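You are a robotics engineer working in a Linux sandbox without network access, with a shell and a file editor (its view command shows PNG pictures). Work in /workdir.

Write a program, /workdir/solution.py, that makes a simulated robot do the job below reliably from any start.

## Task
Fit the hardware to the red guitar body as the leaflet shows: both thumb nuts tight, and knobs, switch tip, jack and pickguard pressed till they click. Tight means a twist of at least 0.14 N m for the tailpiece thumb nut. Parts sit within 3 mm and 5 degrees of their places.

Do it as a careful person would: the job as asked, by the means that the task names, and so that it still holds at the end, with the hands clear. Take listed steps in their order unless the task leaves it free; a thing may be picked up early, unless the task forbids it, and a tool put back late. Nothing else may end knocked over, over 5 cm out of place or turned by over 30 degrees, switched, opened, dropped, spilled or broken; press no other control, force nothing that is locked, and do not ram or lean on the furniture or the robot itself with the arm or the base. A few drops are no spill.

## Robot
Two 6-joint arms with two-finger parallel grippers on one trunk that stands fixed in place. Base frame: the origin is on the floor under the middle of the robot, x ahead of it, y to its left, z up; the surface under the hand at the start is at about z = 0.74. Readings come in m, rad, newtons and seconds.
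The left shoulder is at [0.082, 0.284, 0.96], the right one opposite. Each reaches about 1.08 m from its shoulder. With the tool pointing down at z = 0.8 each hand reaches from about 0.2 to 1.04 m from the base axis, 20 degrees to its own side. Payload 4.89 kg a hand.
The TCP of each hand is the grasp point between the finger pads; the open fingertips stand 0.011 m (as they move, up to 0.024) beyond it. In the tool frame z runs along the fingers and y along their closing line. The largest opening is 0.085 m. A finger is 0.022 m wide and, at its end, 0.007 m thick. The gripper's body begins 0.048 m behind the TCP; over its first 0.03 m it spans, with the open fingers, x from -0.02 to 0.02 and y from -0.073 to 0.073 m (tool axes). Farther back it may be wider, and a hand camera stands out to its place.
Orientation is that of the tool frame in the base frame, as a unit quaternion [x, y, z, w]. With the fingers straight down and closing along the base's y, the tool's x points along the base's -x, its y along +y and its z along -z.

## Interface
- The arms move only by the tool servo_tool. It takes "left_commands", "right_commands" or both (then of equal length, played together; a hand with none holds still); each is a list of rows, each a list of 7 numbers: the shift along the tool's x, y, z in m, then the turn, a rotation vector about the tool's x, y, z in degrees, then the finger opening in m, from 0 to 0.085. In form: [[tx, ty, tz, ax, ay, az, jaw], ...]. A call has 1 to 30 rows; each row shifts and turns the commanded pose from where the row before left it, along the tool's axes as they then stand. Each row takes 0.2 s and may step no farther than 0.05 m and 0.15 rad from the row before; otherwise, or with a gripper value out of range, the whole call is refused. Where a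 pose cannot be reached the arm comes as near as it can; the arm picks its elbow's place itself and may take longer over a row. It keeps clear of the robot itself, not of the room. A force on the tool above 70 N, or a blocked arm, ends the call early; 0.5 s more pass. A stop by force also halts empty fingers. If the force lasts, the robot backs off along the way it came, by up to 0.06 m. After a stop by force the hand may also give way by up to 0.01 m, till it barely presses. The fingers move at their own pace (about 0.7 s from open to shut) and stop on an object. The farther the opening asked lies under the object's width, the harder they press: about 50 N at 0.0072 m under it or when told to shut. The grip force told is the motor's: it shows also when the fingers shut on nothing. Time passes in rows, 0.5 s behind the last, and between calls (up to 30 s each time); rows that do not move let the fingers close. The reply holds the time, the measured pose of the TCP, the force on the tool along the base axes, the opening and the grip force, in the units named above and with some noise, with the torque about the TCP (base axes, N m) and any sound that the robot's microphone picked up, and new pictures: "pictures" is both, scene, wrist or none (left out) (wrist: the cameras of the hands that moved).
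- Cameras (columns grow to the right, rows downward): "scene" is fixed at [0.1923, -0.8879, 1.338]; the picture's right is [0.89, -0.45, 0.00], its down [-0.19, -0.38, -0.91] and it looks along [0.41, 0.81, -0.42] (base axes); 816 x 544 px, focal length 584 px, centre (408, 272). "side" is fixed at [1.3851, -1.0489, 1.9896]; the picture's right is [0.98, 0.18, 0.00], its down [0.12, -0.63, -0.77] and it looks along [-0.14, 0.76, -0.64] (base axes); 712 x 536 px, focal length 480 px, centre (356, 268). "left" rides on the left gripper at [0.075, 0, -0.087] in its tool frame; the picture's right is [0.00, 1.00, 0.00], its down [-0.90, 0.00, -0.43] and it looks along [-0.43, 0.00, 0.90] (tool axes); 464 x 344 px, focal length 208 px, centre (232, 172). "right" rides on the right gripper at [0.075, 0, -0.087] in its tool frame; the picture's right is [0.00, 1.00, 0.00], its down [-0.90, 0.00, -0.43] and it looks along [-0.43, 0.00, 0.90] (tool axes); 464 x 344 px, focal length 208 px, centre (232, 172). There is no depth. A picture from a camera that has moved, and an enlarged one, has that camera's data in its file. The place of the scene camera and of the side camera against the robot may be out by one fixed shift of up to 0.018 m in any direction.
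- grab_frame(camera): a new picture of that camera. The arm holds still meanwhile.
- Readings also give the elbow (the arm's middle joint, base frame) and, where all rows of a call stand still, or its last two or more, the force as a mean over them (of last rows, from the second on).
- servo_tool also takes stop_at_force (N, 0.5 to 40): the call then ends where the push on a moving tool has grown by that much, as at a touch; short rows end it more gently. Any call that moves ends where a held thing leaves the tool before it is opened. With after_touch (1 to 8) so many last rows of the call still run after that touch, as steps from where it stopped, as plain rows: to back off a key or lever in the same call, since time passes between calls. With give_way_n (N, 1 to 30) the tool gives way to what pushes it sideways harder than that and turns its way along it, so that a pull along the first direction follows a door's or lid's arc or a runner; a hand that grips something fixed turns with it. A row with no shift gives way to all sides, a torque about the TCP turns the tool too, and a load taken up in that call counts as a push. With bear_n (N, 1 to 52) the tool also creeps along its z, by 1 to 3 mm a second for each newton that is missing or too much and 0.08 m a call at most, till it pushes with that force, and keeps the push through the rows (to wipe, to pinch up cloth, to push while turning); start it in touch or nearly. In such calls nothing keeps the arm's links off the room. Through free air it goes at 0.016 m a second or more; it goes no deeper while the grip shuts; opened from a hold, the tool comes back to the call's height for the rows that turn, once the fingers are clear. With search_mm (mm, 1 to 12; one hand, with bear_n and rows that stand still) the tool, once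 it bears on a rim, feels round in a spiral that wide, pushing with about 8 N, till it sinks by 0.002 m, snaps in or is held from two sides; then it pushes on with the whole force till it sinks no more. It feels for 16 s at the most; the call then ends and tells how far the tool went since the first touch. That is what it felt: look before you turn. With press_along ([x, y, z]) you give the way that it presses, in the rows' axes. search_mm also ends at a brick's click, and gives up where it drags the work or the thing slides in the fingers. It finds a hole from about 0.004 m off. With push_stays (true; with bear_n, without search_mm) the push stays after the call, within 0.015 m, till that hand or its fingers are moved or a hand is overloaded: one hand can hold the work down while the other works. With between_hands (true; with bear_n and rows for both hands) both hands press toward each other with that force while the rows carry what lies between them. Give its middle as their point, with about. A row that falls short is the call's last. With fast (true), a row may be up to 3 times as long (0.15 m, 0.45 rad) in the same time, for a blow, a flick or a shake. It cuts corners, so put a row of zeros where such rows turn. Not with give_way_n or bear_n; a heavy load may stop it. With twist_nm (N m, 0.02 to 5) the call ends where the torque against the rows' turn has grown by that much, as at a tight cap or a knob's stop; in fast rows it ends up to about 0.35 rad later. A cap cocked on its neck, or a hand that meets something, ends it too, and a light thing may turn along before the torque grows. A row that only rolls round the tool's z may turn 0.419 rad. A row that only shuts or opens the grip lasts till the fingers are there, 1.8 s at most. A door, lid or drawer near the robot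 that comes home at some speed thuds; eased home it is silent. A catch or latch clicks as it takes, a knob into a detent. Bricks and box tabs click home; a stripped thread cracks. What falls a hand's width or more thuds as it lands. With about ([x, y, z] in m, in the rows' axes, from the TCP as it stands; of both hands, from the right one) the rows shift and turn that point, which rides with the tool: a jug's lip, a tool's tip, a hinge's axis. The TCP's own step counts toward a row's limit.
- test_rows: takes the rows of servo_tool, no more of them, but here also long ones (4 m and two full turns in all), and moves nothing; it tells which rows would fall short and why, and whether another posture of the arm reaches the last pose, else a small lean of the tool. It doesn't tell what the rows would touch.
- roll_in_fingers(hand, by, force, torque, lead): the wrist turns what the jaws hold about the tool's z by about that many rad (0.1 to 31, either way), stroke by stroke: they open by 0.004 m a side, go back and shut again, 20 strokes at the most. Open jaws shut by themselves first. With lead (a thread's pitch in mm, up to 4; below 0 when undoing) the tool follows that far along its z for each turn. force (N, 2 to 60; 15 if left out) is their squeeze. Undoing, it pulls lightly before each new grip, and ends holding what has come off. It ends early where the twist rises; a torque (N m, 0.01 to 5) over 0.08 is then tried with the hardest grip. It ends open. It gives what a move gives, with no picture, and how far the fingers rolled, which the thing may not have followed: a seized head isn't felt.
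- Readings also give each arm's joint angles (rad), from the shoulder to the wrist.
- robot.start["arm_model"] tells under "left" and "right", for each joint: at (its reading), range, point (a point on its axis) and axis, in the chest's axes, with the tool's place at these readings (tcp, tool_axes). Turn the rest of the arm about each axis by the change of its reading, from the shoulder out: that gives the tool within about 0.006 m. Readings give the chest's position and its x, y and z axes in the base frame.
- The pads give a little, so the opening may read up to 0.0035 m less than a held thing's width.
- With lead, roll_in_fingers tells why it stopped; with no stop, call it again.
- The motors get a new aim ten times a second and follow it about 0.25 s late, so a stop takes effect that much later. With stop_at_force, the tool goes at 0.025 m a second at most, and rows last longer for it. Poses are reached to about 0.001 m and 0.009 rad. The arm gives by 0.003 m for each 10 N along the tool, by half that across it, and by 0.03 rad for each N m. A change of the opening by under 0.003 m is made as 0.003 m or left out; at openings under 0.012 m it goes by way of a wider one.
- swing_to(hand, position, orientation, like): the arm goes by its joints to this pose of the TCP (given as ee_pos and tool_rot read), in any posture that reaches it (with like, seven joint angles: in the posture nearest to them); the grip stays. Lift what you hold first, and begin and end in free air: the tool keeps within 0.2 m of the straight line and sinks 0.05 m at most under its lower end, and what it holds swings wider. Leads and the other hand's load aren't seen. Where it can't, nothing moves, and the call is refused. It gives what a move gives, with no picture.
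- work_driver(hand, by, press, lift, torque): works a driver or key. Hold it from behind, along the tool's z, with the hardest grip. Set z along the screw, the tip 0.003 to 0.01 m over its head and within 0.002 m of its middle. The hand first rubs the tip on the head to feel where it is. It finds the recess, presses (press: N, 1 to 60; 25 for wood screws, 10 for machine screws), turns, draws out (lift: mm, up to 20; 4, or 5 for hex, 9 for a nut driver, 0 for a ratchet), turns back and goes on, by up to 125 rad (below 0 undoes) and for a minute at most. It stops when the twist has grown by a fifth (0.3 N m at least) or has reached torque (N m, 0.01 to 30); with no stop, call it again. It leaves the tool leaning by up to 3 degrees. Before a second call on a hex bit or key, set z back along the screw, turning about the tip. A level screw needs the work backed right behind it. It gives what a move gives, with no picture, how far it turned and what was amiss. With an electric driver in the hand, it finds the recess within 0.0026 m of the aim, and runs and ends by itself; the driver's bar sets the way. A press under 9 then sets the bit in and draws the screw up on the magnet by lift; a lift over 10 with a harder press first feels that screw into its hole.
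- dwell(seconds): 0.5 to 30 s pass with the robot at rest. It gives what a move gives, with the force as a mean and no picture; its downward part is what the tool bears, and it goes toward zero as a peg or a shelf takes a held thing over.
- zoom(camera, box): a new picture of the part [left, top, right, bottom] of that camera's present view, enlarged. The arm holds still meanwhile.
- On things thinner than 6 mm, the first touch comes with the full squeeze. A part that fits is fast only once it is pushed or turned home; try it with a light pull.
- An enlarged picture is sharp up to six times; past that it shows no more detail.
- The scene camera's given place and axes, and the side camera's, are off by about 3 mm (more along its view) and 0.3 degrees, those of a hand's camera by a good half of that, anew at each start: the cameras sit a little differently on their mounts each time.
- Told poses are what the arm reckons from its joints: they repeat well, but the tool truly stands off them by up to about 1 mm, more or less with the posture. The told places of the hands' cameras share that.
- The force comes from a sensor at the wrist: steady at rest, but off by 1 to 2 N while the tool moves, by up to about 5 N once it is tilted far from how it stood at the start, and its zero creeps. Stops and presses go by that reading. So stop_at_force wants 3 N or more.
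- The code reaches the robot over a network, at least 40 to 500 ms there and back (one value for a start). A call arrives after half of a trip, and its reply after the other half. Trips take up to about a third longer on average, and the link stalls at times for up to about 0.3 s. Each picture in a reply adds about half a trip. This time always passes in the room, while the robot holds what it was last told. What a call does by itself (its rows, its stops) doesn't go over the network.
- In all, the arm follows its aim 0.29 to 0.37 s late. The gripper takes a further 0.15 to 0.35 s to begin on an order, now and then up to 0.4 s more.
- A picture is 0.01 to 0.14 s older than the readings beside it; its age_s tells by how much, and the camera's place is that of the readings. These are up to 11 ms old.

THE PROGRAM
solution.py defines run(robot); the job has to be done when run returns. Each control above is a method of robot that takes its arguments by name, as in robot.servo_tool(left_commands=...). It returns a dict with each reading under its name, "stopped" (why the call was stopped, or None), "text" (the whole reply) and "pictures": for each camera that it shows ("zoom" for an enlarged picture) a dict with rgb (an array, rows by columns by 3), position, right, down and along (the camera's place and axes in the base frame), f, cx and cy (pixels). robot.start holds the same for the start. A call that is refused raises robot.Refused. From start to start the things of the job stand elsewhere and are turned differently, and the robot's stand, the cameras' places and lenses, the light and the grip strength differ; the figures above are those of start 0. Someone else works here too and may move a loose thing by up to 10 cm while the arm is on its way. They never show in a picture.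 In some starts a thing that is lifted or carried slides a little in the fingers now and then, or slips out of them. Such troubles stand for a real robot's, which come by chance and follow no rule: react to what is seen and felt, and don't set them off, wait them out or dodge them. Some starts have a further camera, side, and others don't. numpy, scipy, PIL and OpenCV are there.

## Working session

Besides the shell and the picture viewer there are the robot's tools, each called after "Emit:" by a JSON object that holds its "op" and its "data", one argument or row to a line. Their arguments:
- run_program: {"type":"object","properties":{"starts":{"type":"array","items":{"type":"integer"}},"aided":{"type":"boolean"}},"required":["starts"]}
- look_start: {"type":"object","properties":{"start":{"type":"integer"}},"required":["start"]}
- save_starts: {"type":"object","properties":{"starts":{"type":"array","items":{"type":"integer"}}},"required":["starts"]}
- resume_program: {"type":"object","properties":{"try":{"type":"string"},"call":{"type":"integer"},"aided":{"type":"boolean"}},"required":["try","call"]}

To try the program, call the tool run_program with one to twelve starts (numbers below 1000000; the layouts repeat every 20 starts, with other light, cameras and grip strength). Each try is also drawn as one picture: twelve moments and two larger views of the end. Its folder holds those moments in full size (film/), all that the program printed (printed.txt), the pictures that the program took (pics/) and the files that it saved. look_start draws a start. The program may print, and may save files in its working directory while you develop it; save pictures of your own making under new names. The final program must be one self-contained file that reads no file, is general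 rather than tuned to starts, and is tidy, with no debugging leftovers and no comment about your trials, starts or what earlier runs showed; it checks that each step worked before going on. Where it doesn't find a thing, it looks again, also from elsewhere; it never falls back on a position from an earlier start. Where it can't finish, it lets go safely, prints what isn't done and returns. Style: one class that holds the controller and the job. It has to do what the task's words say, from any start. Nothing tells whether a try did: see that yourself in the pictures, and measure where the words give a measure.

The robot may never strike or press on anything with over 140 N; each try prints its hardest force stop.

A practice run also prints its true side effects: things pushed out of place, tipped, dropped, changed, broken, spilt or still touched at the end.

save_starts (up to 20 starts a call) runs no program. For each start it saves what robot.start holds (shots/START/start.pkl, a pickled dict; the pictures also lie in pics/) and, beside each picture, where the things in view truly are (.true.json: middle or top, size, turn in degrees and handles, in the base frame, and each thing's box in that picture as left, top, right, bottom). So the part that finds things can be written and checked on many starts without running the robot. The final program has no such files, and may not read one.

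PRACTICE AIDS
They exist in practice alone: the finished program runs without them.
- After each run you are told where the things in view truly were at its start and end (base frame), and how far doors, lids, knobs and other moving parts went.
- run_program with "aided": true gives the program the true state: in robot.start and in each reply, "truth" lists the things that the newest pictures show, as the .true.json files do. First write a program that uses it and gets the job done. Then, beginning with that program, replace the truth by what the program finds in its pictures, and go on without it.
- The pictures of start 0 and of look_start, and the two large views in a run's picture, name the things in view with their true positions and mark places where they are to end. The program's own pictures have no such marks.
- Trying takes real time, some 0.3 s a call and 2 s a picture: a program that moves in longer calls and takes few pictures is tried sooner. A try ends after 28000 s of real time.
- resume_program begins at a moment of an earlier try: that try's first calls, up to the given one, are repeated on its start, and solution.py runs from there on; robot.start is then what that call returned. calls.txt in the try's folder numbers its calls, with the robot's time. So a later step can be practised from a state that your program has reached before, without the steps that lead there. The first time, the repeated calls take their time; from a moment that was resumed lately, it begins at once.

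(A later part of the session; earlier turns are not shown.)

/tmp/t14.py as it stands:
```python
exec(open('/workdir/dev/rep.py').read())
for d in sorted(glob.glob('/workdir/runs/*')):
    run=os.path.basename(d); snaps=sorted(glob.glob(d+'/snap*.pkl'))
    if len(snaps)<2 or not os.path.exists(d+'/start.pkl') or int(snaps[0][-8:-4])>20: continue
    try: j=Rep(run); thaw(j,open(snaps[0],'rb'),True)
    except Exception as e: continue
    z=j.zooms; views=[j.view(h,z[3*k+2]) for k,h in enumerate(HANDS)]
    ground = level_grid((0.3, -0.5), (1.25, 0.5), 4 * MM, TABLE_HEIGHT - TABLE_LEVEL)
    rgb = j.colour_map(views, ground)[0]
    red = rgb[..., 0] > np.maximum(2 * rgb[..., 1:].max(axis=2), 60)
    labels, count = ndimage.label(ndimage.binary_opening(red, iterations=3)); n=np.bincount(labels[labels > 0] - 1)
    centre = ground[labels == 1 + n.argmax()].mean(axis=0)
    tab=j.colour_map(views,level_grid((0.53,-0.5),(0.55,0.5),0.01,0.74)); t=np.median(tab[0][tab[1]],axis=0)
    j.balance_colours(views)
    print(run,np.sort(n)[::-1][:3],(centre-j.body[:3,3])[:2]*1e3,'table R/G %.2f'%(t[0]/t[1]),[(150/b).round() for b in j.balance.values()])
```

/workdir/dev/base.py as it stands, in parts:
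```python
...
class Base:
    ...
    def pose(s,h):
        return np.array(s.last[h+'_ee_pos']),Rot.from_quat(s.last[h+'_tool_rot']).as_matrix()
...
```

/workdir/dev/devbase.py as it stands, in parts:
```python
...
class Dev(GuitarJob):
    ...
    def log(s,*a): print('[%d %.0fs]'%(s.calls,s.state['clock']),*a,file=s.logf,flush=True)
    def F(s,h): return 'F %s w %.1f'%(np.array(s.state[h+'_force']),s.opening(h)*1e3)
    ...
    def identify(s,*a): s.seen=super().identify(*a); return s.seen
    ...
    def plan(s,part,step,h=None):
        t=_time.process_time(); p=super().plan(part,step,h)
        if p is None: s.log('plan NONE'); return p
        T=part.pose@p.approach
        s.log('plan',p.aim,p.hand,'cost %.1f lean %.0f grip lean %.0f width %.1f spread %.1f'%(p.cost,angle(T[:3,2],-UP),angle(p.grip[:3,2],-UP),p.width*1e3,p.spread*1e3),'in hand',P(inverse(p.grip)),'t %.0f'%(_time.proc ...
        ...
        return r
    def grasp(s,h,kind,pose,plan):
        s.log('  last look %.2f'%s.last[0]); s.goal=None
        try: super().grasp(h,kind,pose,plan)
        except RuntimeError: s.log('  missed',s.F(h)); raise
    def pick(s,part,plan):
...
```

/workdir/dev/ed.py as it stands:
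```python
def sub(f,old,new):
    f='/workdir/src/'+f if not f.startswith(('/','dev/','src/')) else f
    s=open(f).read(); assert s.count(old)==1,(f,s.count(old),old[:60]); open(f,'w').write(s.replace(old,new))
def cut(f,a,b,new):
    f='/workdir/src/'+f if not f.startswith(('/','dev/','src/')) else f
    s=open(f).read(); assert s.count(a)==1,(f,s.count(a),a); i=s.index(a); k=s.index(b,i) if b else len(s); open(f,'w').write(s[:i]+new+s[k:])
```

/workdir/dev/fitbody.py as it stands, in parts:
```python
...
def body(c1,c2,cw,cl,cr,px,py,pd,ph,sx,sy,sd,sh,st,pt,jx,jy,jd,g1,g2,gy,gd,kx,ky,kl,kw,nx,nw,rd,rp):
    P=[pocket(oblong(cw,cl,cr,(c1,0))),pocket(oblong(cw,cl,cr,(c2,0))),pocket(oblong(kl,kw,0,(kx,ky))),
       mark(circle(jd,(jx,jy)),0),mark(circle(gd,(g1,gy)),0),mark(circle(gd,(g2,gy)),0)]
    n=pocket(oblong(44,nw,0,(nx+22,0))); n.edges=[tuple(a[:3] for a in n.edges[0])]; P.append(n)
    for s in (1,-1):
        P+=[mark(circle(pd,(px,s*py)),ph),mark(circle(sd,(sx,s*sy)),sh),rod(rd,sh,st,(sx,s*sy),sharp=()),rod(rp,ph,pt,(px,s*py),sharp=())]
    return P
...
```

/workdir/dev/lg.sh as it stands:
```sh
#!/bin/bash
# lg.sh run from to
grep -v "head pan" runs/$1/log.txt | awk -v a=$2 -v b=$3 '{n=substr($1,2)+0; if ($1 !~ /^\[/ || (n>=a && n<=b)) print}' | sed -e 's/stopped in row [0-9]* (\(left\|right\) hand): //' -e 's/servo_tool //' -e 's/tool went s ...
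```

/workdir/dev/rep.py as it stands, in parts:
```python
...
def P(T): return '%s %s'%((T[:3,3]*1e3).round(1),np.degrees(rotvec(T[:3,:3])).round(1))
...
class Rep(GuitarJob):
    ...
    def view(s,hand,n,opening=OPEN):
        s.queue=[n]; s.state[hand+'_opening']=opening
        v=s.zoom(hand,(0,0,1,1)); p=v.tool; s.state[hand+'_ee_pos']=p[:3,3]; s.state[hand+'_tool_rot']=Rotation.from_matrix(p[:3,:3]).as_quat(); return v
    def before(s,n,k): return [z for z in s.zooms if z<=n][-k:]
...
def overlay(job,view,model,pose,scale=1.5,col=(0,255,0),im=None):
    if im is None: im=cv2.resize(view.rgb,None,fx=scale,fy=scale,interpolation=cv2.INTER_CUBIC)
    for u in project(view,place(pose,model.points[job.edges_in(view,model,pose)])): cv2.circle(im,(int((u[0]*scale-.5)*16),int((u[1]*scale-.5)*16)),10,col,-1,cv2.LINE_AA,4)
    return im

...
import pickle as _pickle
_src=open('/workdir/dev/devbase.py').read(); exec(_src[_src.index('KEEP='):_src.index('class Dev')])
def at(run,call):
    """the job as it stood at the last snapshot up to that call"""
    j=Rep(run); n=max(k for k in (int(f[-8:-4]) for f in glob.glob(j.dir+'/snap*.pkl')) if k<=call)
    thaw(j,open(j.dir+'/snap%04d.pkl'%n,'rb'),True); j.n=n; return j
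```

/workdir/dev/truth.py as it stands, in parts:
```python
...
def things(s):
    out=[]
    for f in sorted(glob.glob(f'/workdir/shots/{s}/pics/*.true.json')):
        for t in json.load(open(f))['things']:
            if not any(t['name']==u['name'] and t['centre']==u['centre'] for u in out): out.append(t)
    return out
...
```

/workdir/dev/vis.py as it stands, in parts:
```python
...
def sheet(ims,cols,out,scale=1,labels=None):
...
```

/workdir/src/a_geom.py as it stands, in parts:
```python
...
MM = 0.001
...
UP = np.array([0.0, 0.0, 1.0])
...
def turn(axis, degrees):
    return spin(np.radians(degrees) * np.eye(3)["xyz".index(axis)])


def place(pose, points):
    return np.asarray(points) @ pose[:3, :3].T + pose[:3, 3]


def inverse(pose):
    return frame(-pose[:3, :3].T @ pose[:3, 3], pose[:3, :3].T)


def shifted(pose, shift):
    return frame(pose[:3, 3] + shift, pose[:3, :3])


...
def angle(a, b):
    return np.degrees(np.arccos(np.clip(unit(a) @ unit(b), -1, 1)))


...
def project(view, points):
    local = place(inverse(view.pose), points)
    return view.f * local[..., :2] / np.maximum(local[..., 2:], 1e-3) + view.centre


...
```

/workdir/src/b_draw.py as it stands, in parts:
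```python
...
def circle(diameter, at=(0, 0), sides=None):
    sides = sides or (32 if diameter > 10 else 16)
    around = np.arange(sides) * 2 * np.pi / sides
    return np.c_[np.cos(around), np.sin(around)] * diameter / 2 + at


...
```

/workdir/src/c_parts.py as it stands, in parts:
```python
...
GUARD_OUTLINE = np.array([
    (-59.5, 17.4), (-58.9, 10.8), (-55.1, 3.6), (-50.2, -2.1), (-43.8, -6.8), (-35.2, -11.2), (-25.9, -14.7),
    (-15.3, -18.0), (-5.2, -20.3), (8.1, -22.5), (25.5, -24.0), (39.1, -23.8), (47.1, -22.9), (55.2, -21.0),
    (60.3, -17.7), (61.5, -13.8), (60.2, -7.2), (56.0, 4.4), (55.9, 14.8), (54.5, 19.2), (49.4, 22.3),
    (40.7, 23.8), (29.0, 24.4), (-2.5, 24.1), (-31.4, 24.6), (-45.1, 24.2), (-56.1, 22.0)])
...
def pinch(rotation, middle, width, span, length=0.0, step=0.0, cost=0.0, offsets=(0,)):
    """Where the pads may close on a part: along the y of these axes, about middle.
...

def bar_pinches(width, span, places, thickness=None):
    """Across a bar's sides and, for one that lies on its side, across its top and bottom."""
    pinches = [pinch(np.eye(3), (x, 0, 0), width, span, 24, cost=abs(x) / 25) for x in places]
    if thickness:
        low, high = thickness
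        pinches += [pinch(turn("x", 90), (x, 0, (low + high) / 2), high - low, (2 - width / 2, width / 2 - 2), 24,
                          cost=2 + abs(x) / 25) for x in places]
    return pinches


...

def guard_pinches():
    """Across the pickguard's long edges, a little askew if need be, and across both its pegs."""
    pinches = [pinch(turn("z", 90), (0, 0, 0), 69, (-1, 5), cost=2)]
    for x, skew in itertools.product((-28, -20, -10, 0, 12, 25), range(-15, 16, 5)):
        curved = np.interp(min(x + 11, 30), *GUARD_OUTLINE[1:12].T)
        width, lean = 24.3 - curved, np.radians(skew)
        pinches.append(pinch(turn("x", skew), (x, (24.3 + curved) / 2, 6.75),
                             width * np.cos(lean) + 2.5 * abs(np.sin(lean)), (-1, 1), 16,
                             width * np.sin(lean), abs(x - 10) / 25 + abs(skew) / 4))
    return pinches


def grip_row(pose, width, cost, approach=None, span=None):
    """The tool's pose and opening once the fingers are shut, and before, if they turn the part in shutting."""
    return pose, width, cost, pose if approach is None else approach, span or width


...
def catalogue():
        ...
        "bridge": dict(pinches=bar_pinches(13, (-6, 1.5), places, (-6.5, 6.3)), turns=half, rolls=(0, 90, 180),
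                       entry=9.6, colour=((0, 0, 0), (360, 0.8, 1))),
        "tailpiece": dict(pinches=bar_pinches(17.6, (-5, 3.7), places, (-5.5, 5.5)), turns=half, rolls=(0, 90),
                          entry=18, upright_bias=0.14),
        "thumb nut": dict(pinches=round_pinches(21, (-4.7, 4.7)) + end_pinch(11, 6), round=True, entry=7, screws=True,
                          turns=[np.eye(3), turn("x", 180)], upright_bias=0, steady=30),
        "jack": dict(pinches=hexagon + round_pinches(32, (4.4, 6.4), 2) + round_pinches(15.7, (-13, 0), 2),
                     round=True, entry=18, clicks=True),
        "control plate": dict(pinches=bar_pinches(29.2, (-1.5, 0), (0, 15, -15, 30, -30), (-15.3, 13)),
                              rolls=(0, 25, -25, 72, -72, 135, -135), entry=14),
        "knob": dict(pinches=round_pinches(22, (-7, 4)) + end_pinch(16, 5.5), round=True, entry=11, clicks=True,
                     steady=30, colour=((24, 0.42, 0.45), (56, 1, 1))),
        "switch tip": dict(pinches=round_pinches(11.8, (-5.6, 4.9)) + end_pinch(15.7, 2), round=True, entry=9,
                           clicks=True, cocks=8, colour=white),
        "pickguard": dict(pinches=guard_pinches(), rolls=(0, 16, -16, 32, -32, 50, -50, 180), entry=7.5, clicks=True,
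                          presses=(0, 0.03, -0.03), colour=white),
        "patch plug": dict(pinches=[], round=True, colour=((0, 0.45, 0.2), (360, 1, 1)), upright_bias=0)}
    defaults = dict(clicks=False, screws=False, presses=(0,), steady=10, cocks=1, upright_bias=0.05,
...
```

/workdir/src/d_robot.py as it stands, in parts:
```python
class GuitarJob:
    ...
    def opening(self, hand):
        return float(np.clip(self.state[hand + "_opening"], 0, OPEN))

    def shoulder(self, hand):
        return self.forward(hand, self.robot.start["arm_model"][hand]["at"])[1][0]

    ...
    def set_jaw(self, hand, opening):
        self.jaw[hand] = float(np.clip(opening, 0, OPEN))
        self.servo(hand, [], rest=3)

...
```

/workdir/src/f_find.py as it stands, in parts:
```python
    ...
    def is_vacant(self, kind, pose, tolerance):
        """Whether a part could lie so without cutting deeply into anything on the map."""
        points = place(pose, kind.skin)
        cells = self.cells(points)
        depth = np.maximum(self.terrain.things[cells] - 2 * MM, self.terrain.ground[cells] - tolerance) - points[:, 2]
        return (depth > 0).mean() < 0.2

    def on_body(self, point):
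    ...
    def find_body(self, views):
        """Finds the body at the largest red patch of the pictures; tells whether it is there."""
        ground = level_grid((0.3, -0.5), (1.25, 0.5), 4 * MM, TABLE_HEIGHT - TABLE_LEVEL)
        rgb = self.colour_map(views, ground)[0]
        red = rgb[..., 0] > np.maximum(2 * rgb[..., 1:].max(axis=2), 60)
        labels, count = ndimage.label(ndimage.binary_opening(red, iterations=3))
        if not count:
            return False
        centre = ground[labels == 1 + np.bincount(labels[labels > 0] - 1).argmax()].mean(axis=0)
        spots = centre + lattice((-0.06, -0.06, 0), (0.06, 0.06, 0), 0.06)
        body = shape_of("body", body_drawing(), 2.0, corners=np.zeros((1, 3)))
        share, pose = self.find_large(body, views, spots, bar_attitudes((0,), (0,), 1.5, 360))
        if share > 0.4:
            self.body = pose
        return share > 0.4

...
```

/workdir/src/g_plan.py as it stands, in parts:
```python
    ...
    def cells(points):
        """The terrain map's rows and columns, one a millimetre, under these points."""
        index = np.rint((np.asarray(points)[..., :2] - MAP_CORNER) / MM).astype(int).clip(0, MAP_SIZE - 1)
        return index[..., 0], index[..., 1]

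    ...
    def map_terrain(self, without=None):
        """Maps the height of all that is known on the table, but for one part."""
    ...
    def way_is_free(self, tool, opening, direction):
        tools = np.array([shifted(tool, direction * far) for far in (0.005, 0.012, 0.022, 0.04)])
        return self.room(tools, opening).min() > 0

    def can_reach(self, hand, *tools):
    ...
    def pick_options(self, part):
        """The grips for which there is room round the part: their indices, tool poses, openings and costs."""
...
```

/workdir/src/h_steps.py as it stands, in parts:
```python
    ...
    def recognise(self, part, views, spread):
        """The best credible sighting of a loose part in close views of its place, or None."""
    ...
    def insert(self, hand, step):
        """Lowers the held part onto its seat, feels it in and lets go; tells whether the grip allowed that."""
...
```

```bash
cd /workdir && python3 - <<'EOF'
s=open('/tmp/t14.py').read()
i=s.index('    red = rgb'); 
s=s[:i]+'''    o=[]
    for th in (1.5,1.65,1.8,2):
        red = rgb[..., 0] > np.maximum(th * rgb[..., 1:].max(axis=2), 60)
        labels, count = ndimage.label(ndimage.binary_opening(red, iterations=3)); n=np.bincount(labels[labels > 0] - 1)
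        centre = ground[labels == 1 + n.argmax()].mean(axis=0); o+=[np.sort(n)[::-1][:2],((centre-j.body[:3,3])[:2]*1e3).round(),'|']
    print(run,*o)
    if run=='014_start145': cv2.imwrite('/workdir/view/a.png',np.hstack([v.rgb for v in views])[...,::-1])
'''
open('/tmp/t14b.py','w').write(s)
EOF
OMP_NUM_THREADS=1 timeout 550 python3 /tmp/t14b.py
```

```text
014_start140 [4011  156] [-1. 11.] | [3826  117] [-4.  9.] | [3656   64] [-4.  9.] | [3397   53] [-4.  9.] |
014_start142 [4456  241] [9. 7.] | [3878   94] [-5. 10.] | [3687   68] [-6. 10.] | [3426   57] [-4. 10.] |
014_start145 [4046  217] [-13.   4.] | [3186  575] [-29.  28.] | [3006  515] [-30.  29.] | [2421  398] [-52.  24.] |
014_start151 [3964  137] [-1. 10.] | [3801  115] [-2. 11.] | [3673   73] [-2. 11.] | [3470   68] [ 0. 11.] |
014_start153 [4069  183] [ 6. 17.] | [3776  128] [ 4. 16.] | [3629  120] [ 5. 17.] | [3428   64] [ 8. 17.] |
014_start155 [3779  130] [-6.  6.] | [3649   94] [-7.  5.] | [3534   94] [-6.  4.] | [3347   73] [-5.  4.] |
014_start157 [3899  158] [-9.  4.] | [3694  134] [-10.   3.] | [3505  119] [-11.   2.] | [2805  355] [-22.  -5.] |
014_start158 [4700  259] [19. -3.] | [3747  120] [-8.  6.] | [3591   92] [-9.  5.] | [3301   81] [-7.  5.] |
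018_start163 [4317  401] [-3.  9.] | [4110  141] [-3. 10.] | [3990  126] [-3. 10.] | [3786   92] [ 1. 11.] |
018_start164 [4123  258] [-1. 11.] | [3979  138] [-1. 11.] | [3799  126] [ 1. 13.] | [3652   68] [ 2. 14.] |
018_start166 [4294  158] [ 7. 16.] | [3926  109] [ 1. 15.] | [3771   95] [ 2. 16.] | [3541   72] [ 5. 15.] |
018_start167 [3994  167] [-1.  9.] | [3718  103] [-6.  8.] | [3463   90] [-7.  5.] | [3300   77] [-8.  4.] |
018_start169 [4106  202] [-8.  6.] | [3276  484] [-22.  28.] | [3102  450] [-25.  29.] | [2784  402] [-31.  31.] |
018_start171 [4074  149] [-4. 11.] | [3905   90] [-3. 13.] | [3679   72] [ 1. 13.] | [3550   60] [ 3. 14.] |
018_start172 [3764  167] [-9.  6.] | [3571  135] [-11.   4.] | [3399  106] [-11.   4.] | [3144   94] [-9.  4.] |
018_start177 [4139  215] [-2. 11.] | [3971  180] [-2. 12.] | [3835  165] [-1. 11.] | [3693  134] [ 2. 11.] |
023_start200 [4121  250] [ 1. 12.] | [3877   99] [-3. 10.] | [3771   91] [-4.  9.] | [3553   90] [-3. 10.] |
023_start202 [4541  316] [12.  8.] | [3912  137] [-2. 10.] | [3770  111] [-3. 10.] | [3548   85] [-2. 10.] |
023_start205 [4201  316] [-9.  4.] | [3932  206] [-13.   3.] | [3173  571] [-29.  27.] | [2954  450] [-32.  28.] |
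023_start208 [4065  142] [-1. 12.] | [3893  134] [-1. 12.] | [3704  122] [ 3. 12.] | [3545  104] [ 4. 13.] |
023_start210 [3927  210] [-3.  8.] | [3767  126] [-5.  6.] | [3493   71] [-9.  3.] | [3367   57] [-10.   2.] |
023_start214 [4761  173] [12.  2.] | [3898  110] [-9.  4.] | [3724   65] [-10.   7.] | [3574   53] [-11.   8.] |
023_start216 [4061  170] [-10.   7.] | [3343  472] [-22.  27.] | [3142  408] [-24.  28.] | [2920  272] [-27.  28.] |
023_start218 [4282  184] [8. 6.] | [3656  133] [-8.  6.] | [3492  118] [-10.   4.] | [3295   90] [-9.  5.] |
```

```bash
cd /workdir && python3 - <<'EOF'
import sys; sys.path.insert(0,'dev')
from ed import *
sub('src/f_find.py','''        red = rgb[..., 0] > np.maximum(2 * rgb[..., 1:].max(axis=2), 60)
        labels, count = ndimage.label(ndimage.binary_opening(red, iterations=3))
''','''        redness = rgb[..., 0] / (rgb[..., 1:].max(axis=2) + 20)
        labels, count = ndimage.label(ndimage.binary_opening(redness > np.quantile(redness, 0.92), iterations=3))
''')
s=open('/tmp/t14b.py').read()
s=s.replace("(1.5,1.65,1.8,2)","(0.9,0.91,0.92,0.93)").replace("red = rgb[..., 0] > np.maximum(th * rgb[..., 1:].max(axis=2), 60)","r=rgb[..., 0] / (rgb[..., 1:].max(axis=2) + 20); red=r>np.quantile(r,th)")
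open('/tmp/t14b.py','w').write(s)
EOF
OMP_NUM_THREADS=1 timeout 550 python3 /tmp/t14b.py
```

```text
014_start140 [3983  154] [-3.  9.] | [3886  147] [-4.  9.] | [3797  128] [-5.  9.] | [3518   55] [-6.  8.] |
014_start142 [4015  146] [-5.  9.] | [3934  137] [-6.  9.] | [3833  124] [-6.  9.] | [3479  104] [-8.  8.] |
014_start145 [4162  223] [-10.   5.] | [3996  203] [-12.   4.] | [3815  188] [-14.   4.] | [2921  518] [-29.  29.] |
014_start151 [3970  179] [-2. 10.] | [3924  162] [-2. 10.] | [3817  145] [-3. 10.] | [3402   51] [-3. 10.] |
014_start153 [4065  580] [ 1. 14.] | [4000  202] [ 1. 15.] | [3770  128] [ 3. 15.] | [3407   57] [ 8. 17.] |
014_start155 [3767  127] [-6.  7.] | [3713  127] [-6.  6.] | [3661   98] [-7.  5.] | [3421   72] [-7.  5.] |
014_start157 [3956  167] [-7.  5.] | [3854  156] [-8.  4.] | [3786  139] [-9.  3.] | [3492   74] [-11.   1.] |
014_start158 [3807  178] [-7.  7.] | [3732  149] [-8.  7.] | [3648  139] [-9.  6.] | [3426   80] [-11.   4.] |
018_start163 [4230  164] [-4.  8.] | [4170  150] [-4.  8.] | [3977  116] [-3. 10.] | [3615   38] [ 2. 12.] |
018_start164 [4081  191] [-1. 11.] | [4038  174] [-2. 10.] | [3928   89] [-1. 11.] | [3560   32] [ 3. 13.] |
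018_start166 [4058  163] [-2. 12.] | [3983  134] [-2. 13.] | [3944  110] [-1. 13.] | [3545   50] [ 4. 13.] |
018_start167 [3905  193] [-4.  9.] | [3828  157] [-5.  8.] | [3734  148] [-7.  7.] | [3331   77] [-9.  4.] |
018_start169 [4198  215] [-5.  5.] | [4017  186] [-7.  6.] | [3404  501] [-19.  27.] | [3117  447] [-24.  29.] |
018_start171 [4059  190] [-5. 11.] | [4021  172] [-5. 11.] | [3905  132] [-4. 11.] | [3506   32] [ 1. 14.] |
018_start172 [3826  177] [-8.  6.] | [3731  163] [-9.  5.] | [3662  163] [-10.   5.] | [3436   63] [-12.   3.] |
018_start177 [4104  208] [-4.  9.] | [4022  161] [-3. 10.] | [3858  121] [-2. 11.] | [3507   55] [ 2. 12.] |
023_start200 [3989  199] [-2.  9.] | [3894  181] [-3. 10.] | [3833  133] [-3. 10.] | [3486   74] [-6.  8.] |
023_start202 [4063  212] [-2. 10.] | [3968  139] [-2. 10.] | [3864  113] [-3. 10.] | [3572   77] [-6.  9.] |
023_start205 [4155  274] [-10.   4.] | [4024  224] [-11.   4.] | [3195  588] [-27.  27.] | [2865  503] [-30.  28.] |
023_start208 [4090  171] [-2. 11.] | [4031  142] [-2. 10.] | [3893  133] [-2. 11.] | [3526   48] [ 3. 13.] |
023_start210 [3885  227] [-4.  8.] | [3740  144] [-7.  6.] | [3676  134] [-8.  6.] | [3377   56] [-11.   3.] |
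023_start214 [4104  205] [-7.  5.] | [3966  157] [-8.  5.] | [3875  133] [-9.  5.] | [3734  107] [-10.   6.] |
023_start216 [4273  248] [-7.  7.] | [4125  198] [-9.  7.] | [3496  482] [-19.  27.] | [3236  440] [-22.  28.] |
023_start218 [3854  184] [-6.  8.] | [3753  142] [-7.  7.] | [3669  133] [-8.  6.] | [3462   70] [-11.   5.] |
```

```bash
cd /workdir && dev/lg.sh 023_start218 430 800 260
```

```text
[430 1073s]     let go F [2.5 3.1 4. ] w 16.1 sprang [0. 0. 0.]
[440 1084s]   body 0.61 [-0.1  0.   0. ] [-0.  0. -0.]
[440 1084s] EXAM jack ok share 0.85 aside 0.5 above 1.2 lean 0.2 fast | truth d [-1.3  0.3  0.6] tilt 0
[446 1096s] inspect control plate [ 886.1 -315.3  761.9] tilt 22.6 share 0.69 rating 0.47 | truth d [0.1 0.7 0.9] tilt 24
[446 1096s] plan NONE
[446 1096s] PUSH right lean 0 [ 872.5 -392.1  785.5] [ 6.9 39.4  0. ]
[464 1136s] inspect control plate [ 906.7 -308.   753.8] tilt 72.5 share 0.64 rating 0.32 | truth d [ 0.7  1.  -0.2] tilt 73
[464 1136s] plan pass right cost 19.0 lean 23 grip lean 90 width 28.3 spread 42.0 in hand [14.5  1.2 33.5] [-15.7 119.3 119.3] t 14
[467 1165s]   last look 0.82
[479 1191s]   missed F [-0.9  0.4  0.7] w 42.0
[479 1191s] last look 0.82 F [-0.9  0.4  0.7] w 42.0
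[479 1191s] TROUBLE the fingers missed the control plate
[486 1204s] inspect control plate [ 914.4 -306.2  754.4] tilt 73.0 share 0.63 rating 0.31 | truth d [0.4 0.8 0.4] tilt 73
[486 1204s] plan pass right cost 19.0 lean 22 grip lean 90 width 28.3 spread 42.0 in hand [14.5 -1.1 33.5] [ 89.4 -11.8  11.8] t 12
[489 1226s]   last look 0.83
[501 1252s]   missed F [0.2 1.  0.6] w 42.0
[501 1252s] last look 0.83 F [0.2 1.  0.6] w 42.0
[501 1252s] TROUBLE the fingers missed the control plate
[514 1273s] inspect control plate [ 920.8 -304.9  754.6] tilt 69.8 share 0.62 rating 0.18 | truth d [0.8 1.1 0.6] tilt 73
[514 1273s] plan pass right cost 19.1 lean 24 grip lean 90 width 28.3 spread 42.0 in hand [29.   1.2 37.4] [-15.7 119.3 119.3] t 8
[517 1297s]   last look 0.71
[529 1323s]   missed F [-0.9  1.   0.2] w 42.0
[529 1323s] last look 0.71 F [-0.9  1.   0.2] w 42.0
[529 1323s] TROUBLE the fingers missed the control plate
[542 1346s] inspect control plate [ 930.1 -303.   754.5] tilt 70.0  | truth d [1.1 2.  0.5] tilt 73
[542 1346s] plan pass right cost 19.2 lean 24 grip lean 90 width 28.3 spread 42.0 in hand [14.5  1.2 33.5] [-15.7 119.3 119.3] t 8
[545 1369s]   last look 0.81
[557 1394s]   missed F [-0.4  0.9  0.4] w 42.3
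[557 1394s] last look 0.81 F [-0.4  0.9  0.4] w 42.3
[557 1394s] TROUBLE the fingers missed the control plate
[570 1418s] inspect control plate [ 936.8 -301.4  756. ] tilt 70.9 share 0.61 rating 0.28 | truth d [0.8 1.6 1. ] tilt 70
[570 1418s] plan pass right cost 19.2 lean 24 grip lean 90 width 28.3 spread 42.0 in hand [29.   1.2 37.4] [-15.7 119.3 119.3] t 8
[570 1418s] PUSH right lean 30 [ 961.2 -336.9  776.4] [-30.6  25.7   0. ]
[588 1472s] inspect control plate [ 917.7 -278.3  755.5] tilt 71.3 share 0.57 rating 0.24 | truth d [0.7 1.7 1.5] tilt 73
[588 1472s] plan pass right cost 21.2 lean 24 grip lean 90 width 28.3 spread 42.0 in hand [29.  -1.1 37.4] [ 89.4 -11.8  11.8] t 9
[591 1496s]   last look 0.43
[603 1521s]   missed F [0.3 0.9 1.4] w 42.3
[603 1521s] last look 0.43 F [0.3 0.9 1.4] w 42.3
[603 1521s] TROUBLE the fingers missed the control plate
[616 1543s] inspect control plate [ 924.8 -276.6  755.7] tilt 71.1 share 0.58 rating 0.24 | truth d [0.8 1.4 1.7] tilt 73
[616 1543s] plan pass right cost 21.6 lean 35 grip lean 90 width 28.3 spread 42.0 in hand [26.   1.2 43.2] [-29.6 110.4 110.4] t 6
[619 1564s]   last look 0.71
[631 1590s]   missed F [-0.5  1.   1.2] w 42.0
[631 1590s] last look 0.71 F [-0.5  1.   1.2] w 42.0
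[631 1590s] TROUBLE the fingers missed the control plate
[644 1613s] inspect control plate [ 935.7 -273.7  754.2] tilt 70.9  | truth d [1.7 2.3 0.2] tilt 73
[644 1613s] plan pass right cost 22.1 lean 33 grip lean 90 width 28.3 spread 42.0 in hand [-26.   -1.2  48.2] [ 87.8  23.5 -23.5] t 2
[647 1629s]   last look 0.48
[659 1654s]   missed F [-0.2  1.2  0.7] w 42.0
[659 1654s] last look 0.48 F [-0.2  1.2  0.7] w 42.0
[659 1654s] TROUBLE the fingers missed the control plate
[672 1677s] inspect control plate [ 935.4 -273.7  754.2] NONE 0.61 0.28 | truth d [-4.6  0.3  0.2] tilt 73
[672 1677s] TROUBLE the control plate is not where it was expected
[700 1702s] SURVEY ['right'] 69s pickguard [ 611. -293.  758.] t31 0.74/0.45; switch tip [ 714. -324.  756.] t89 0.72/0.45; knob [ 804. -311.  757.] t9 0.61/0.37; knob [ 761. -324.  757.] t0 0.56/0.35; knob [ 741. -370.  757.] t0 0.55/0.34; control plate [ 527
[706 1743s] inspect control plate [ 527.  -533.3  759. ] NONE  | truth d [-413.  -259.3    5. ] tilt 73
[706 1743s] TROUBLE the control plate is not where it was expected
[706 1743s] TROUBLE no control plate is in sight
[764 1788s] SURVEY ['left', 'right'] 94s switch tip [ 714. -324.  756.] t88 0.82/0.43; pickguard [ 611. -293.  758.] t31 0.70/0.43; knob [ 761. -324.  758.] t0 0.56/0.35; knob [ 805. -311.  758.] t0 0.58/0.32; knob [ 741. -370.  757.] t0 0.54/0.33; control pla
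[771 1831s] inspect control plate [513.9 315.4 780.1] NONE  | truth d [-426.1  589.4   26.1] tilt 73
[771 1831s] TROUBLE the control plate is not where it was expected
[771 1831s] TROUBLE no control plate is in sight
[780 1842s]   body 0.66 [0.4 1.  0.7] [ 0.  -0.  -0.2]
[780 1842s] EXAM control plate NONE share 0.42 aside 4.0 above -1.4 lean 3.7  | truth d [-297.5  345.1   33.8] tilt 73
[780 1842s] TROUBLE the control plate is not on its seat
```

```bash
cd /workdir && sed -i 's/np.quantile(redness, 0.92)/np.quantile(redness, 0.9)/' src/f_find.py && cat > /tmp/sh.py <<'EOF'
import sys,glob; sys.path.insert(0,'/workdir/dev')
from vis import *
run=sys.argv[1]; cols=int(sys.argv[2]); sc=float(sys.argv[3]); ims=[];lab=[]
d=glob.glob('/workdir/runs/'+run+'*')[0]
zooms=[int(l.split()[0]) for l in open(d+'/calls.txt') if l.split()[-1]=='zoom']
import os
files=dict(zip(zooms,sorted(glob.glob(d+'/pics/*_zoom.png'),key=lambda f:int(os.path.basename(f).split('_')[0]))))
for a in sys.argv[4:]:
    if a[0]=='z': f=files[max(z for z in zooms if z<=int(a[1:]))]
    else: f=glob.glob(d+'/o%04d*'%int(a))[0]
    im=cv2.imread(f)[...,::-1]; ims.append(cv2.resize(im,(696,516),interpolation=cv2.INTER_CUBIC)); lab.append(a)
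sheet(ims,cols,'/workdir/view/a.png',sc,lab)
EOF
python3 /tmp/sh.py 023_start218 3 0.75 z442 446 z446 z460 464 z464 479 672 z672; cat src/b_draw.py | sed -n 95,151p
```

```text
    sight = unit(eye - model.points)
    first, second = (sight * model.first).sum(axis=1), (sight * model.second).sum(axis=1)
    shows = ((first > 0) != (second > 0)) | (model.crease & (np.minimum(first, second) > 0.15))
    shows &= np.abs((sight * model.tangents).sum(axis=1)) < 0.97
    index = np.flatnonzero(shows)
    for owner, shape in model.solids.items():
        index = index[(model.owner[index] == owner) | ~hidden(model.points[index], eye, shape, -0.15 * MM)]
    for shape in blockers:
        index = index[~hidden(model.points[index], eye, shape, 0.5 * MM)]
    return index


def skin_of(model, spacing=1.5 * MM):
    """Points all over the surface of a model's solids."""
    points = [model.points[np.isin(model.owner, list(model.solids))][::2]]
    for shape in model.solids.values():
        low, high = shape.corners.min(axis=0), shape.corners.max(axis=0)
        grid = lattice(low + 0.2 * MM, high - 0.2 * MM, spacing)
        depth = (grid @ shape.planes[:, :3].T + shape.planes[:, 3]).max(axis=1)
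        points.append(grid[(depth <= 0) & (depth > -spacing)])
    return np.vstack(points)


# ---------------------------------------------------------------- the hand

def fingertip_reach(opening):
    """How far the fingertips stand beyond the TCP."""
    return np.sqrt(0.057 ** 2 - (opening / 2 - 0.006) ** 2) - 0.0331


def hand_boxes(opening):
    """The hand as boxes (low corner, high corner) in tool axes; the first four are the fingers."""
    inner, tip = opening / 2 / MM, fingertip_reach(opening) / MM
    halves = [((-11, inner, tip - 37.5), (11, inner + 7, tip)),
              ((-8, inner + 7, tip - 37.5), (8, inner + 13.5, tip - 6)),
              ((-20, inner, tip - 62), (20, inner + 33, tip - 37))]
    boxes = [np.sort(np.array(half) * [1, sign, 1], axis=0) for half in halves for sign in (1, -1)]
    wide = 64 + inner / 4
    boxes += [((-20, -wide, -86), (20, wide, -48)), ((-56, -45, -135), (38, 45, -86)),
              ((38, -16, -135), (100, 16, -84)), ((-46, -46, -240), (46, 46, -135))]
    return np.array(boxes, float) * MM


def hand_points(opening):
    """Points on the fingers' lower ends, close together, and on the rest of the hand, farther apart."""
    boxes = hand_boxes(opening)
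    fingers = [box_skin(np.maximum(low, high - [1, 1, 0.021]), high, 3.6 * MM) for low, high in boxes[:4]]
    return np.vstack(fingers), np.vstack([box_skin(low, high, 14 * MM) for low, high in boxes[4:]])


def pad_drawing():
    """The two finger pads at the largest opening, in tool axes."""
    arc = np.linspace(0, np.pi / 2, 5)
    corner = np.c_[6.3 + 4.65 * np.cos(arc), 5.95 + 4.65 * np.sin(arc)]
    profile = np.vstack([[(10.95, -26.7)], corner, corner[::-1] * [-1, 1], [(-10.95, -26.7)]])
    pad = solid((42.7, profile), (44.3, profile), (49.4, profile), sharp=(1, 2))
    return [placed(pad, np.array([[1.0, 0, 0], [0, 0, sign], [0, 1, 0]])) for sign in (1, -1)]
```

View /workdir/view/a.png

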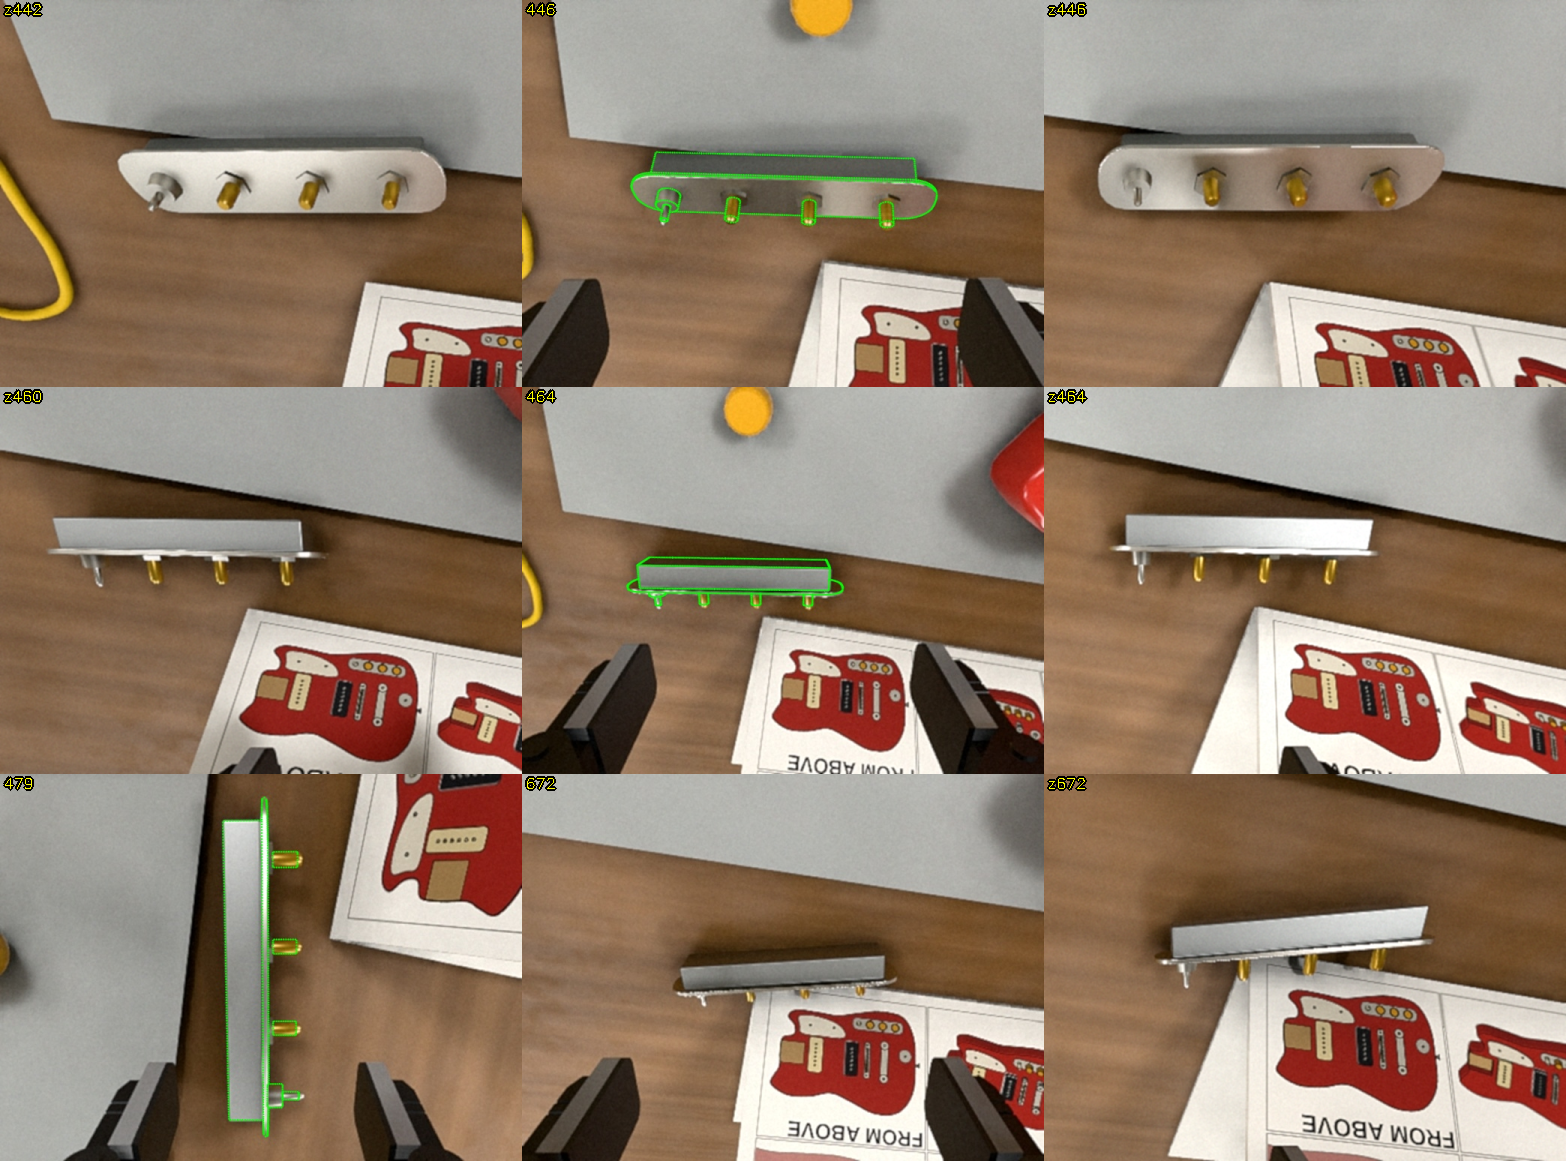

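```bash
cd /workdir && cat > /tmp/t15.py <<'EOF'
exec(open('/workdir/dev/rep.py').read())
j=at('023_start218',446); print(j.n)
part=[p for p in j.loose if p.kind.name=='control plate'][0]; print(P(part.pose),part.pose[:3,2])
views=[j.view('right',n) for n in j.before(446,3)]
j.map_terrain(without=part); s=j.recognise(part,views,0); part.pose=s.pose; print(P(part.pose),part.pose[:3,2],j.shoulder('right'))
index,tools,spreads,costs=j.pick_options(part); print(len(index))
for k in np.argsort(costs)[:2000:12]:
    t=tools[k]; print(np.round(costs[k],1),t[:3,3]*1e3,(t[:3,2]*100).round(),[j.can_reach('right',x) for x in (t,shifted(t,-.04*t[:3,2]),shifted(t,.05*UP))],j.way_is_free(t,spreads[k],-t[:3,2]), '%.3f'%np.linalg.norm(t[:3,3]-.24*t[:3,2]-j.shoulder('right')))
EOF
OMP_NUM_THREADS=1 python3 /tmp/t15.py; for r in 013_start138 014_start158; do grep -E "control plate" -A2 runs/$r/log.txt | grep -v SURVEY | cut -c1-200 | head -12; done
```

```text
440
[ 883.2 -314.7  763.3] [-15.9  19.9 -77.7] [ 0.4 -0.   0.9]
[ 886.1 -315.3  761.9] [-15.9  18.8 -80.3] [ 0.4 -0.   0.9] [ 0.1 -0.4  1. ]
149
3.5 [ 895.7 -345.   773.7] [-39.   0. -92.] [False, False, False] True 0.932
4.3 [ 897.3 -349.5  775.7] [-41.  26. -88.] [False, False, False] True 0.935
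4.8 [ 896.3 -340.2  777. ] [-40.  50. -77.] [False, False, False] True 0.933
5.6 [ 897.8 -345.   778.8] [-39.   0. -92.] [False, False, False] True 0.934
6.1 [ 891.3 -314.3  775.3] [-37.  70. -61.] [False, False, False] True 0.923
6.5 [ 896.5 -346.1  775.3] [-37.  70. -61.] [False, False, False] True 0.931
7.0 [ 893.2 -317.8  778.3] [-37.  70. -61.] [False, False, False] True 0.925
7.4 [ 896.5 -335.1  779.6] [-37.  70. -61.] [False, False, False] True 0.929
7.6 [ 899.3 -362.3  775.6] [-37.  70. -61.] [False, False, False] True 0.935
8.0 [ 899.8 -351.1  781.3] [-41.  26. -88.] [False, False, False] True 0.938
8.6 [ 900.6 -364.8  777.8] [-37.  70. -61.] [False, False, False] True 0.937
9.7 [ 897.  -328.8  783.3] [-40.  50. -77.] [False, False, False] True 0.934
10.5 [ 895.  -321.3  781.4] [-37.  70. -61.] [False, False, False] True 0.927
[72 102s] inspect pickguard [ 609.2 -295.4  759.1] tilt 31.4 share 0.68 rating 0.35 | truth d [-1.8 -0.4  2.1] tilt 31
[72 102s] plan pass right cost 15.2 lean 35 grip lean 90 width 2.5 spread 52.0 in hand [-25.   -6.8  24.6] [   0.  -127.3 -127.3] t 0
[73 131s] inspect black pickup [861.5 338.8 761.6] tilt 0.3 share 0.82 rating 0.52 | truth d [ 0.5 -0.2  0.6] tilt 0
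[73 131s] plan seat left cost 1.9 lean 0 grip lean 0 width 34.3 spread 48.0 in hand [-0.   0.  25.3] [  -0. -180.   -0.] t 0
--
[435 1178s] inspect jack [593.5 -74.2 762.6] tilt 0.7 share 0.80 rating 0.54 | truth d [0.5 0.8 0.6] tilt 0
[435 1178s] plan seat right cost 2.2 lean 1 grip lean 0 width 14.8 spread 29.0 in hand [ 0.  -0.  31.8] [  90.  -155.9   -0. ] t 1
--
[482 1276s] inspect control plate [ 886.2 -316.3  761.7] tilt 23.3 share 0.70 rating 0.48 | truth d [ 0.2 -0.3  0.7] tilt 24
[482 1276s] plan NONE
[482 1276s] PUSH right lean 0 [ 872.6 -393.1  785.2] [ 6.9 39.4  0. ]
[494 1309s] inspect control plate [ 891.5 -283.7  755.7] tilt 1.2 share 0.51 rating 0.25 | truth d [-1.5 23.3 -0.3] tilt 0
[494 1309s] plan seat right cost 6.1 lean 1 grip lean 0 width 29.2 spread 37.0 in hand [-0.  -0.  18.7] [-180.   -0.   -0.] t 0
[497 1318s]   last look 0.54
```

```bash
cd /workdir && cat > /tmp/t16.py <<'EOF'
exec(open('/workdir/dev/rep.py').read())
j=at('023_start218',671); print(j.n)
part=[p for p in j.loose if p.kind.name=='control plate'][0]; print(P(part.pose),part.pose[:3,2])
views=[j.view('right',n) for n in j.before(672,3)]
j.map_terrain(without=part); s=j.identify(part.kind,[[v] for v in views],part.pose[:3,3],0.024); print(P(s.pose),s.share,s.rating)
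pts=place(s.pose,part.kind.skin); c=j.cells(pts); print((j.terrain.things[c]-2*MM>pts[:,2]).mean(),(j.terrain.ground[c]-6*MM>pts[:,2]).mean())
im=(np.clip((j.terrain.things[500:750,400:700]-0.738)/0.06,0,1)*255).astype(np.uint8); im=np.dstack([im]*3); im[c[0]-500,c[1]-400,2]=255
im=cv2.resize(im,None,fx=2,fy=2,interpolation=0)
ov=overlay(j,views[2],part.kind.model,s.pose)
st=j.clutter['stand']; st=st[st[:,2]<st[:,2].min()+0.002]
for u in project(views[2],st*[1,1,0]+[0,0,.742]): cv2.circle(ov,(int(u[0]*1.5),int(u[1]*1.5)),1,(0,0,255),-1)
sheet([im[...,::-1],ov],2,'/workdir/view/a.png')
EOF
OMP_NUM_THREADS=1 python3 /tmp/t16.py; grep -E "stand" runs/023_start218/log.txt | head -3 | cut -c1-200
```

```text
660
[ 935.4 -273.7  754.2] [-58.6  45.9 -67.4] [0.9 0.2 0.4]
[ 941.1 -272.7  754.6] [-61.1  46.6 -66.2] 0.6115928324746471 0.27887254440729714
0.3055370985603544 0.0
[8 16s] stand 0.95 [939.8 -76.3 742.2] [ -0.1  -0.  -92.3]
```

View /workdir/view/a.png

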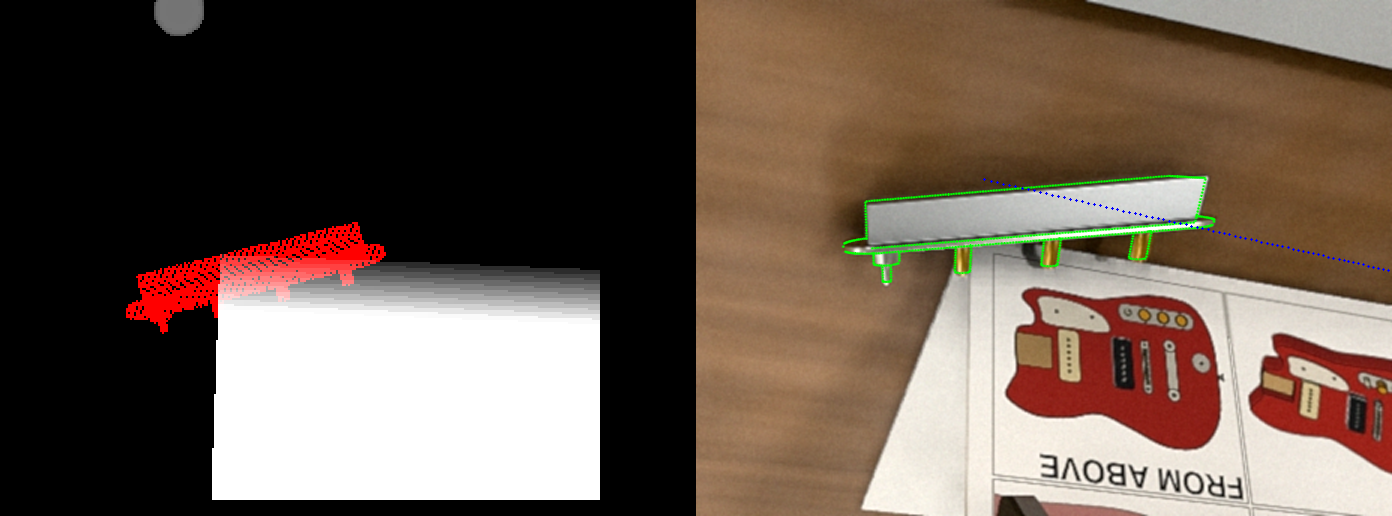

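```bash
cd /workdir && python3 - <<'EOF'
import sys; sys.path.insert(0,'dev')
from ed import *
cut('src/c_parts.py','def guard_pinches():','def grip_row(','''def edge_pinch(middle, width, thickness, skew, cost):
    """Across the edges of a thin plate, askew by so many degrees."""
    lean = np.radians(skew)
    return pinch(turn("x", skew), middle, width * np.cos(lean) + thickness * abs(np.sin(lean)), (-1, 1), 16,
                 width * np.sin(lean), cost + abs(skew) / 4)


def plate_pinches():
    """Across the control plate's edges, askew if need be, and across the box under it, between the shafts."""
    pinches = bar_pinches(29.2, (-1.5, 0), (0, 15, -15, 30, -30)) + bar_pinches(21, (-14, -3), (4.5, -28.5), (-15.2, 0))
    return pinches + [edge_pinch((x, 0, -0.6), 29.2, 1.2, skew, abs(x) / 25)
                      for x in (0, 15, -15) for skew in (10, -10, 20, -20)]


def guard_pinches():
    """Across the pickguard's long edges, a little askew if need be, and across both its pegs."""
    pinches = [pinch(turn("z", 90), (0, 0, 0), 69, (-1, 5), cost=2)]
    for x, skew in itertools.product((-28, -20, -10, 0, 12, 25), range(-15, 16, 5)):
        curved = np.interp(min(x + 11, 30), *GUARD_OUTLINE[1:12].T)
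        pinches.append(edge_pinch((x, (24.3 + curved) / 2, 6.75), 24.3 - curved, 2.5, skew, abs(x - 10) / 25))
    return pinches


''')
sub('src/c_parts.py','''        "control plate": dict(pinches=bar_pinches(29.2, (-1.5, 0), (0, 15, -15, 30, -30), (-15.3, 13)),
                              rolls=(0, 25, -25, 72, -72, 135, -135), entry=14),''','''        "control plate": dict(pinches=plate_pinches(), rolls=(0, 25, -25, 72, -72, 135, -135), entry=14),''')
sub('src/c_parts.py','''def bar_pinches(width, span, places, thickness=None):''','''def bar_pinches(width, span, places, thickness=None):''')
sub('src/f_find.py','''        return (depth > 0).mean() < 0.2
''','''        return (depth > 0).mean() < 0.2 + 0.06 * self.vain_searches
''')
sub('dev/devbase.py','''    def grasp(s,h,kind,pose,plan):
''','''    def set_jaw(s,h,o):
        super().set_jaw(h,o); s.shut=s.opening(h) if o==0 else getattr(s,'shut',0)
    def grasp(s,h,kind,pose,plan):
        s.shut=-1e-3
''')
sub('dev/devbase.py',"s.log('  missed',s.F(h))","s.log('  missed',s.F(h),'shut at %.1f'%(s.shut*1e3))")
EOF
cat > /tmp/t17.py <<'EOF'
exec(open('/workdir/dev/rep.py').read())
for call in (446,464):
    j=at('023_start218',call-1); print(j.n,len(j.kinds['control plate'].grips.cost))
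    part=[p for p in j.loose if p.kind.name=='control plate'][0]
    views=[j.view('right',n) for n in j.before(call,3)]
    j.map_terrain(without=part); s=j.recognise(part,views,0.024 if call>450 else 0); part.pose=s.pose; print(P(part.pose),angle(part.pose[:3,2],UP))
    t=time.time(); p=j.plan(part,j.steps[7],'right'); T=part.pose@p.approach
    print('plan',p.aim,p.hand,'cost %.1f lean %.0f grip lean %.0f width %.1f spread %.1f'%(p.cost,angle(T[:3,2],-UP),angle(p.grip[:3,2],-UP),p.width*1e3,p.spread*1e3),'in hand',P(inverse(p.grip)),'t %.0f'%(time.time()-t))
EOF
OMP_NUM_THREADS=1 python3 /tmp/t17.py; grep -n "" runs/023_start218/calls.txt | sed -n 436,466p | tr '\n' ';'; ls runs/023_start218/snap04*
```

```text
440 5068
[ 886.1 -315.3  761.9] [-15.9  18.8 -80.3] 22.682866643525678
plan upright right cost 12.6 lean 13 grip lean 10 width 29.0 spread 43.0 in hand [15.   0.1 12.1] [  -0.  -179.3  -15.7] t 2
452 5068
[ 906.6 -307.9  753.9] [-59.7  50.9 -69.5] 72.81727370669728
plan pass right cost 17.2 lean 22 grip lean 90 width 15.2 spread 29.0 in hand [ 4.3  7.6 27.4] [-15.7 119.3 119.3] t 10
436:436 1081.0 s zoom;437:437 1081.4 s zoom;438:438 1084.0 s servo_tool;439:439 1084.3 s zoom;440:440 1084.8 s zoom;441:441 1090.3 s servo_tool;442:442 1090.6 s zoom;443:443 1092.9 s servo_tool;444:444 1093.2 s zoom;445:445 1095.6 s servo_tool;446:446 1095.8 s zoom;447:447 1102.5 s servo_tool;448:448 1104.5 s servo_tool;449:449 1108.9 s servo_tool;450:450 1114.3 s servo_tool;451:451 1115.7 s servo_tool;452:452 1117.9 s servo_tool;453:453 1120.5 s servo_tool;454:454 1120.7 s zoom;455:455 1123.1 s servo_tool;456:456 1123.4 s zoom;457:457 1125.7 s servo_tool;458:458 1126.0 s zoom;459:459 1130.4 s servo_tool;460:460 1130.7 s zoom;461:461 1133.0 s servo_tool;462:462 1133.3 s zoom;463:463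 1135.7 s servo_tool;464:464 1136.0 s zoom;465:465 1163.7 s servo_tool;466:466 1165.0 s servo_tool;runs/023_start218/snap0407.pkl
runs/023_start218/snap0431.pkl
runs/023_start218/snap0440.pkl
runs/023_start218/snap0452.pkl
runs/023_start218/snap0480.pkl
```

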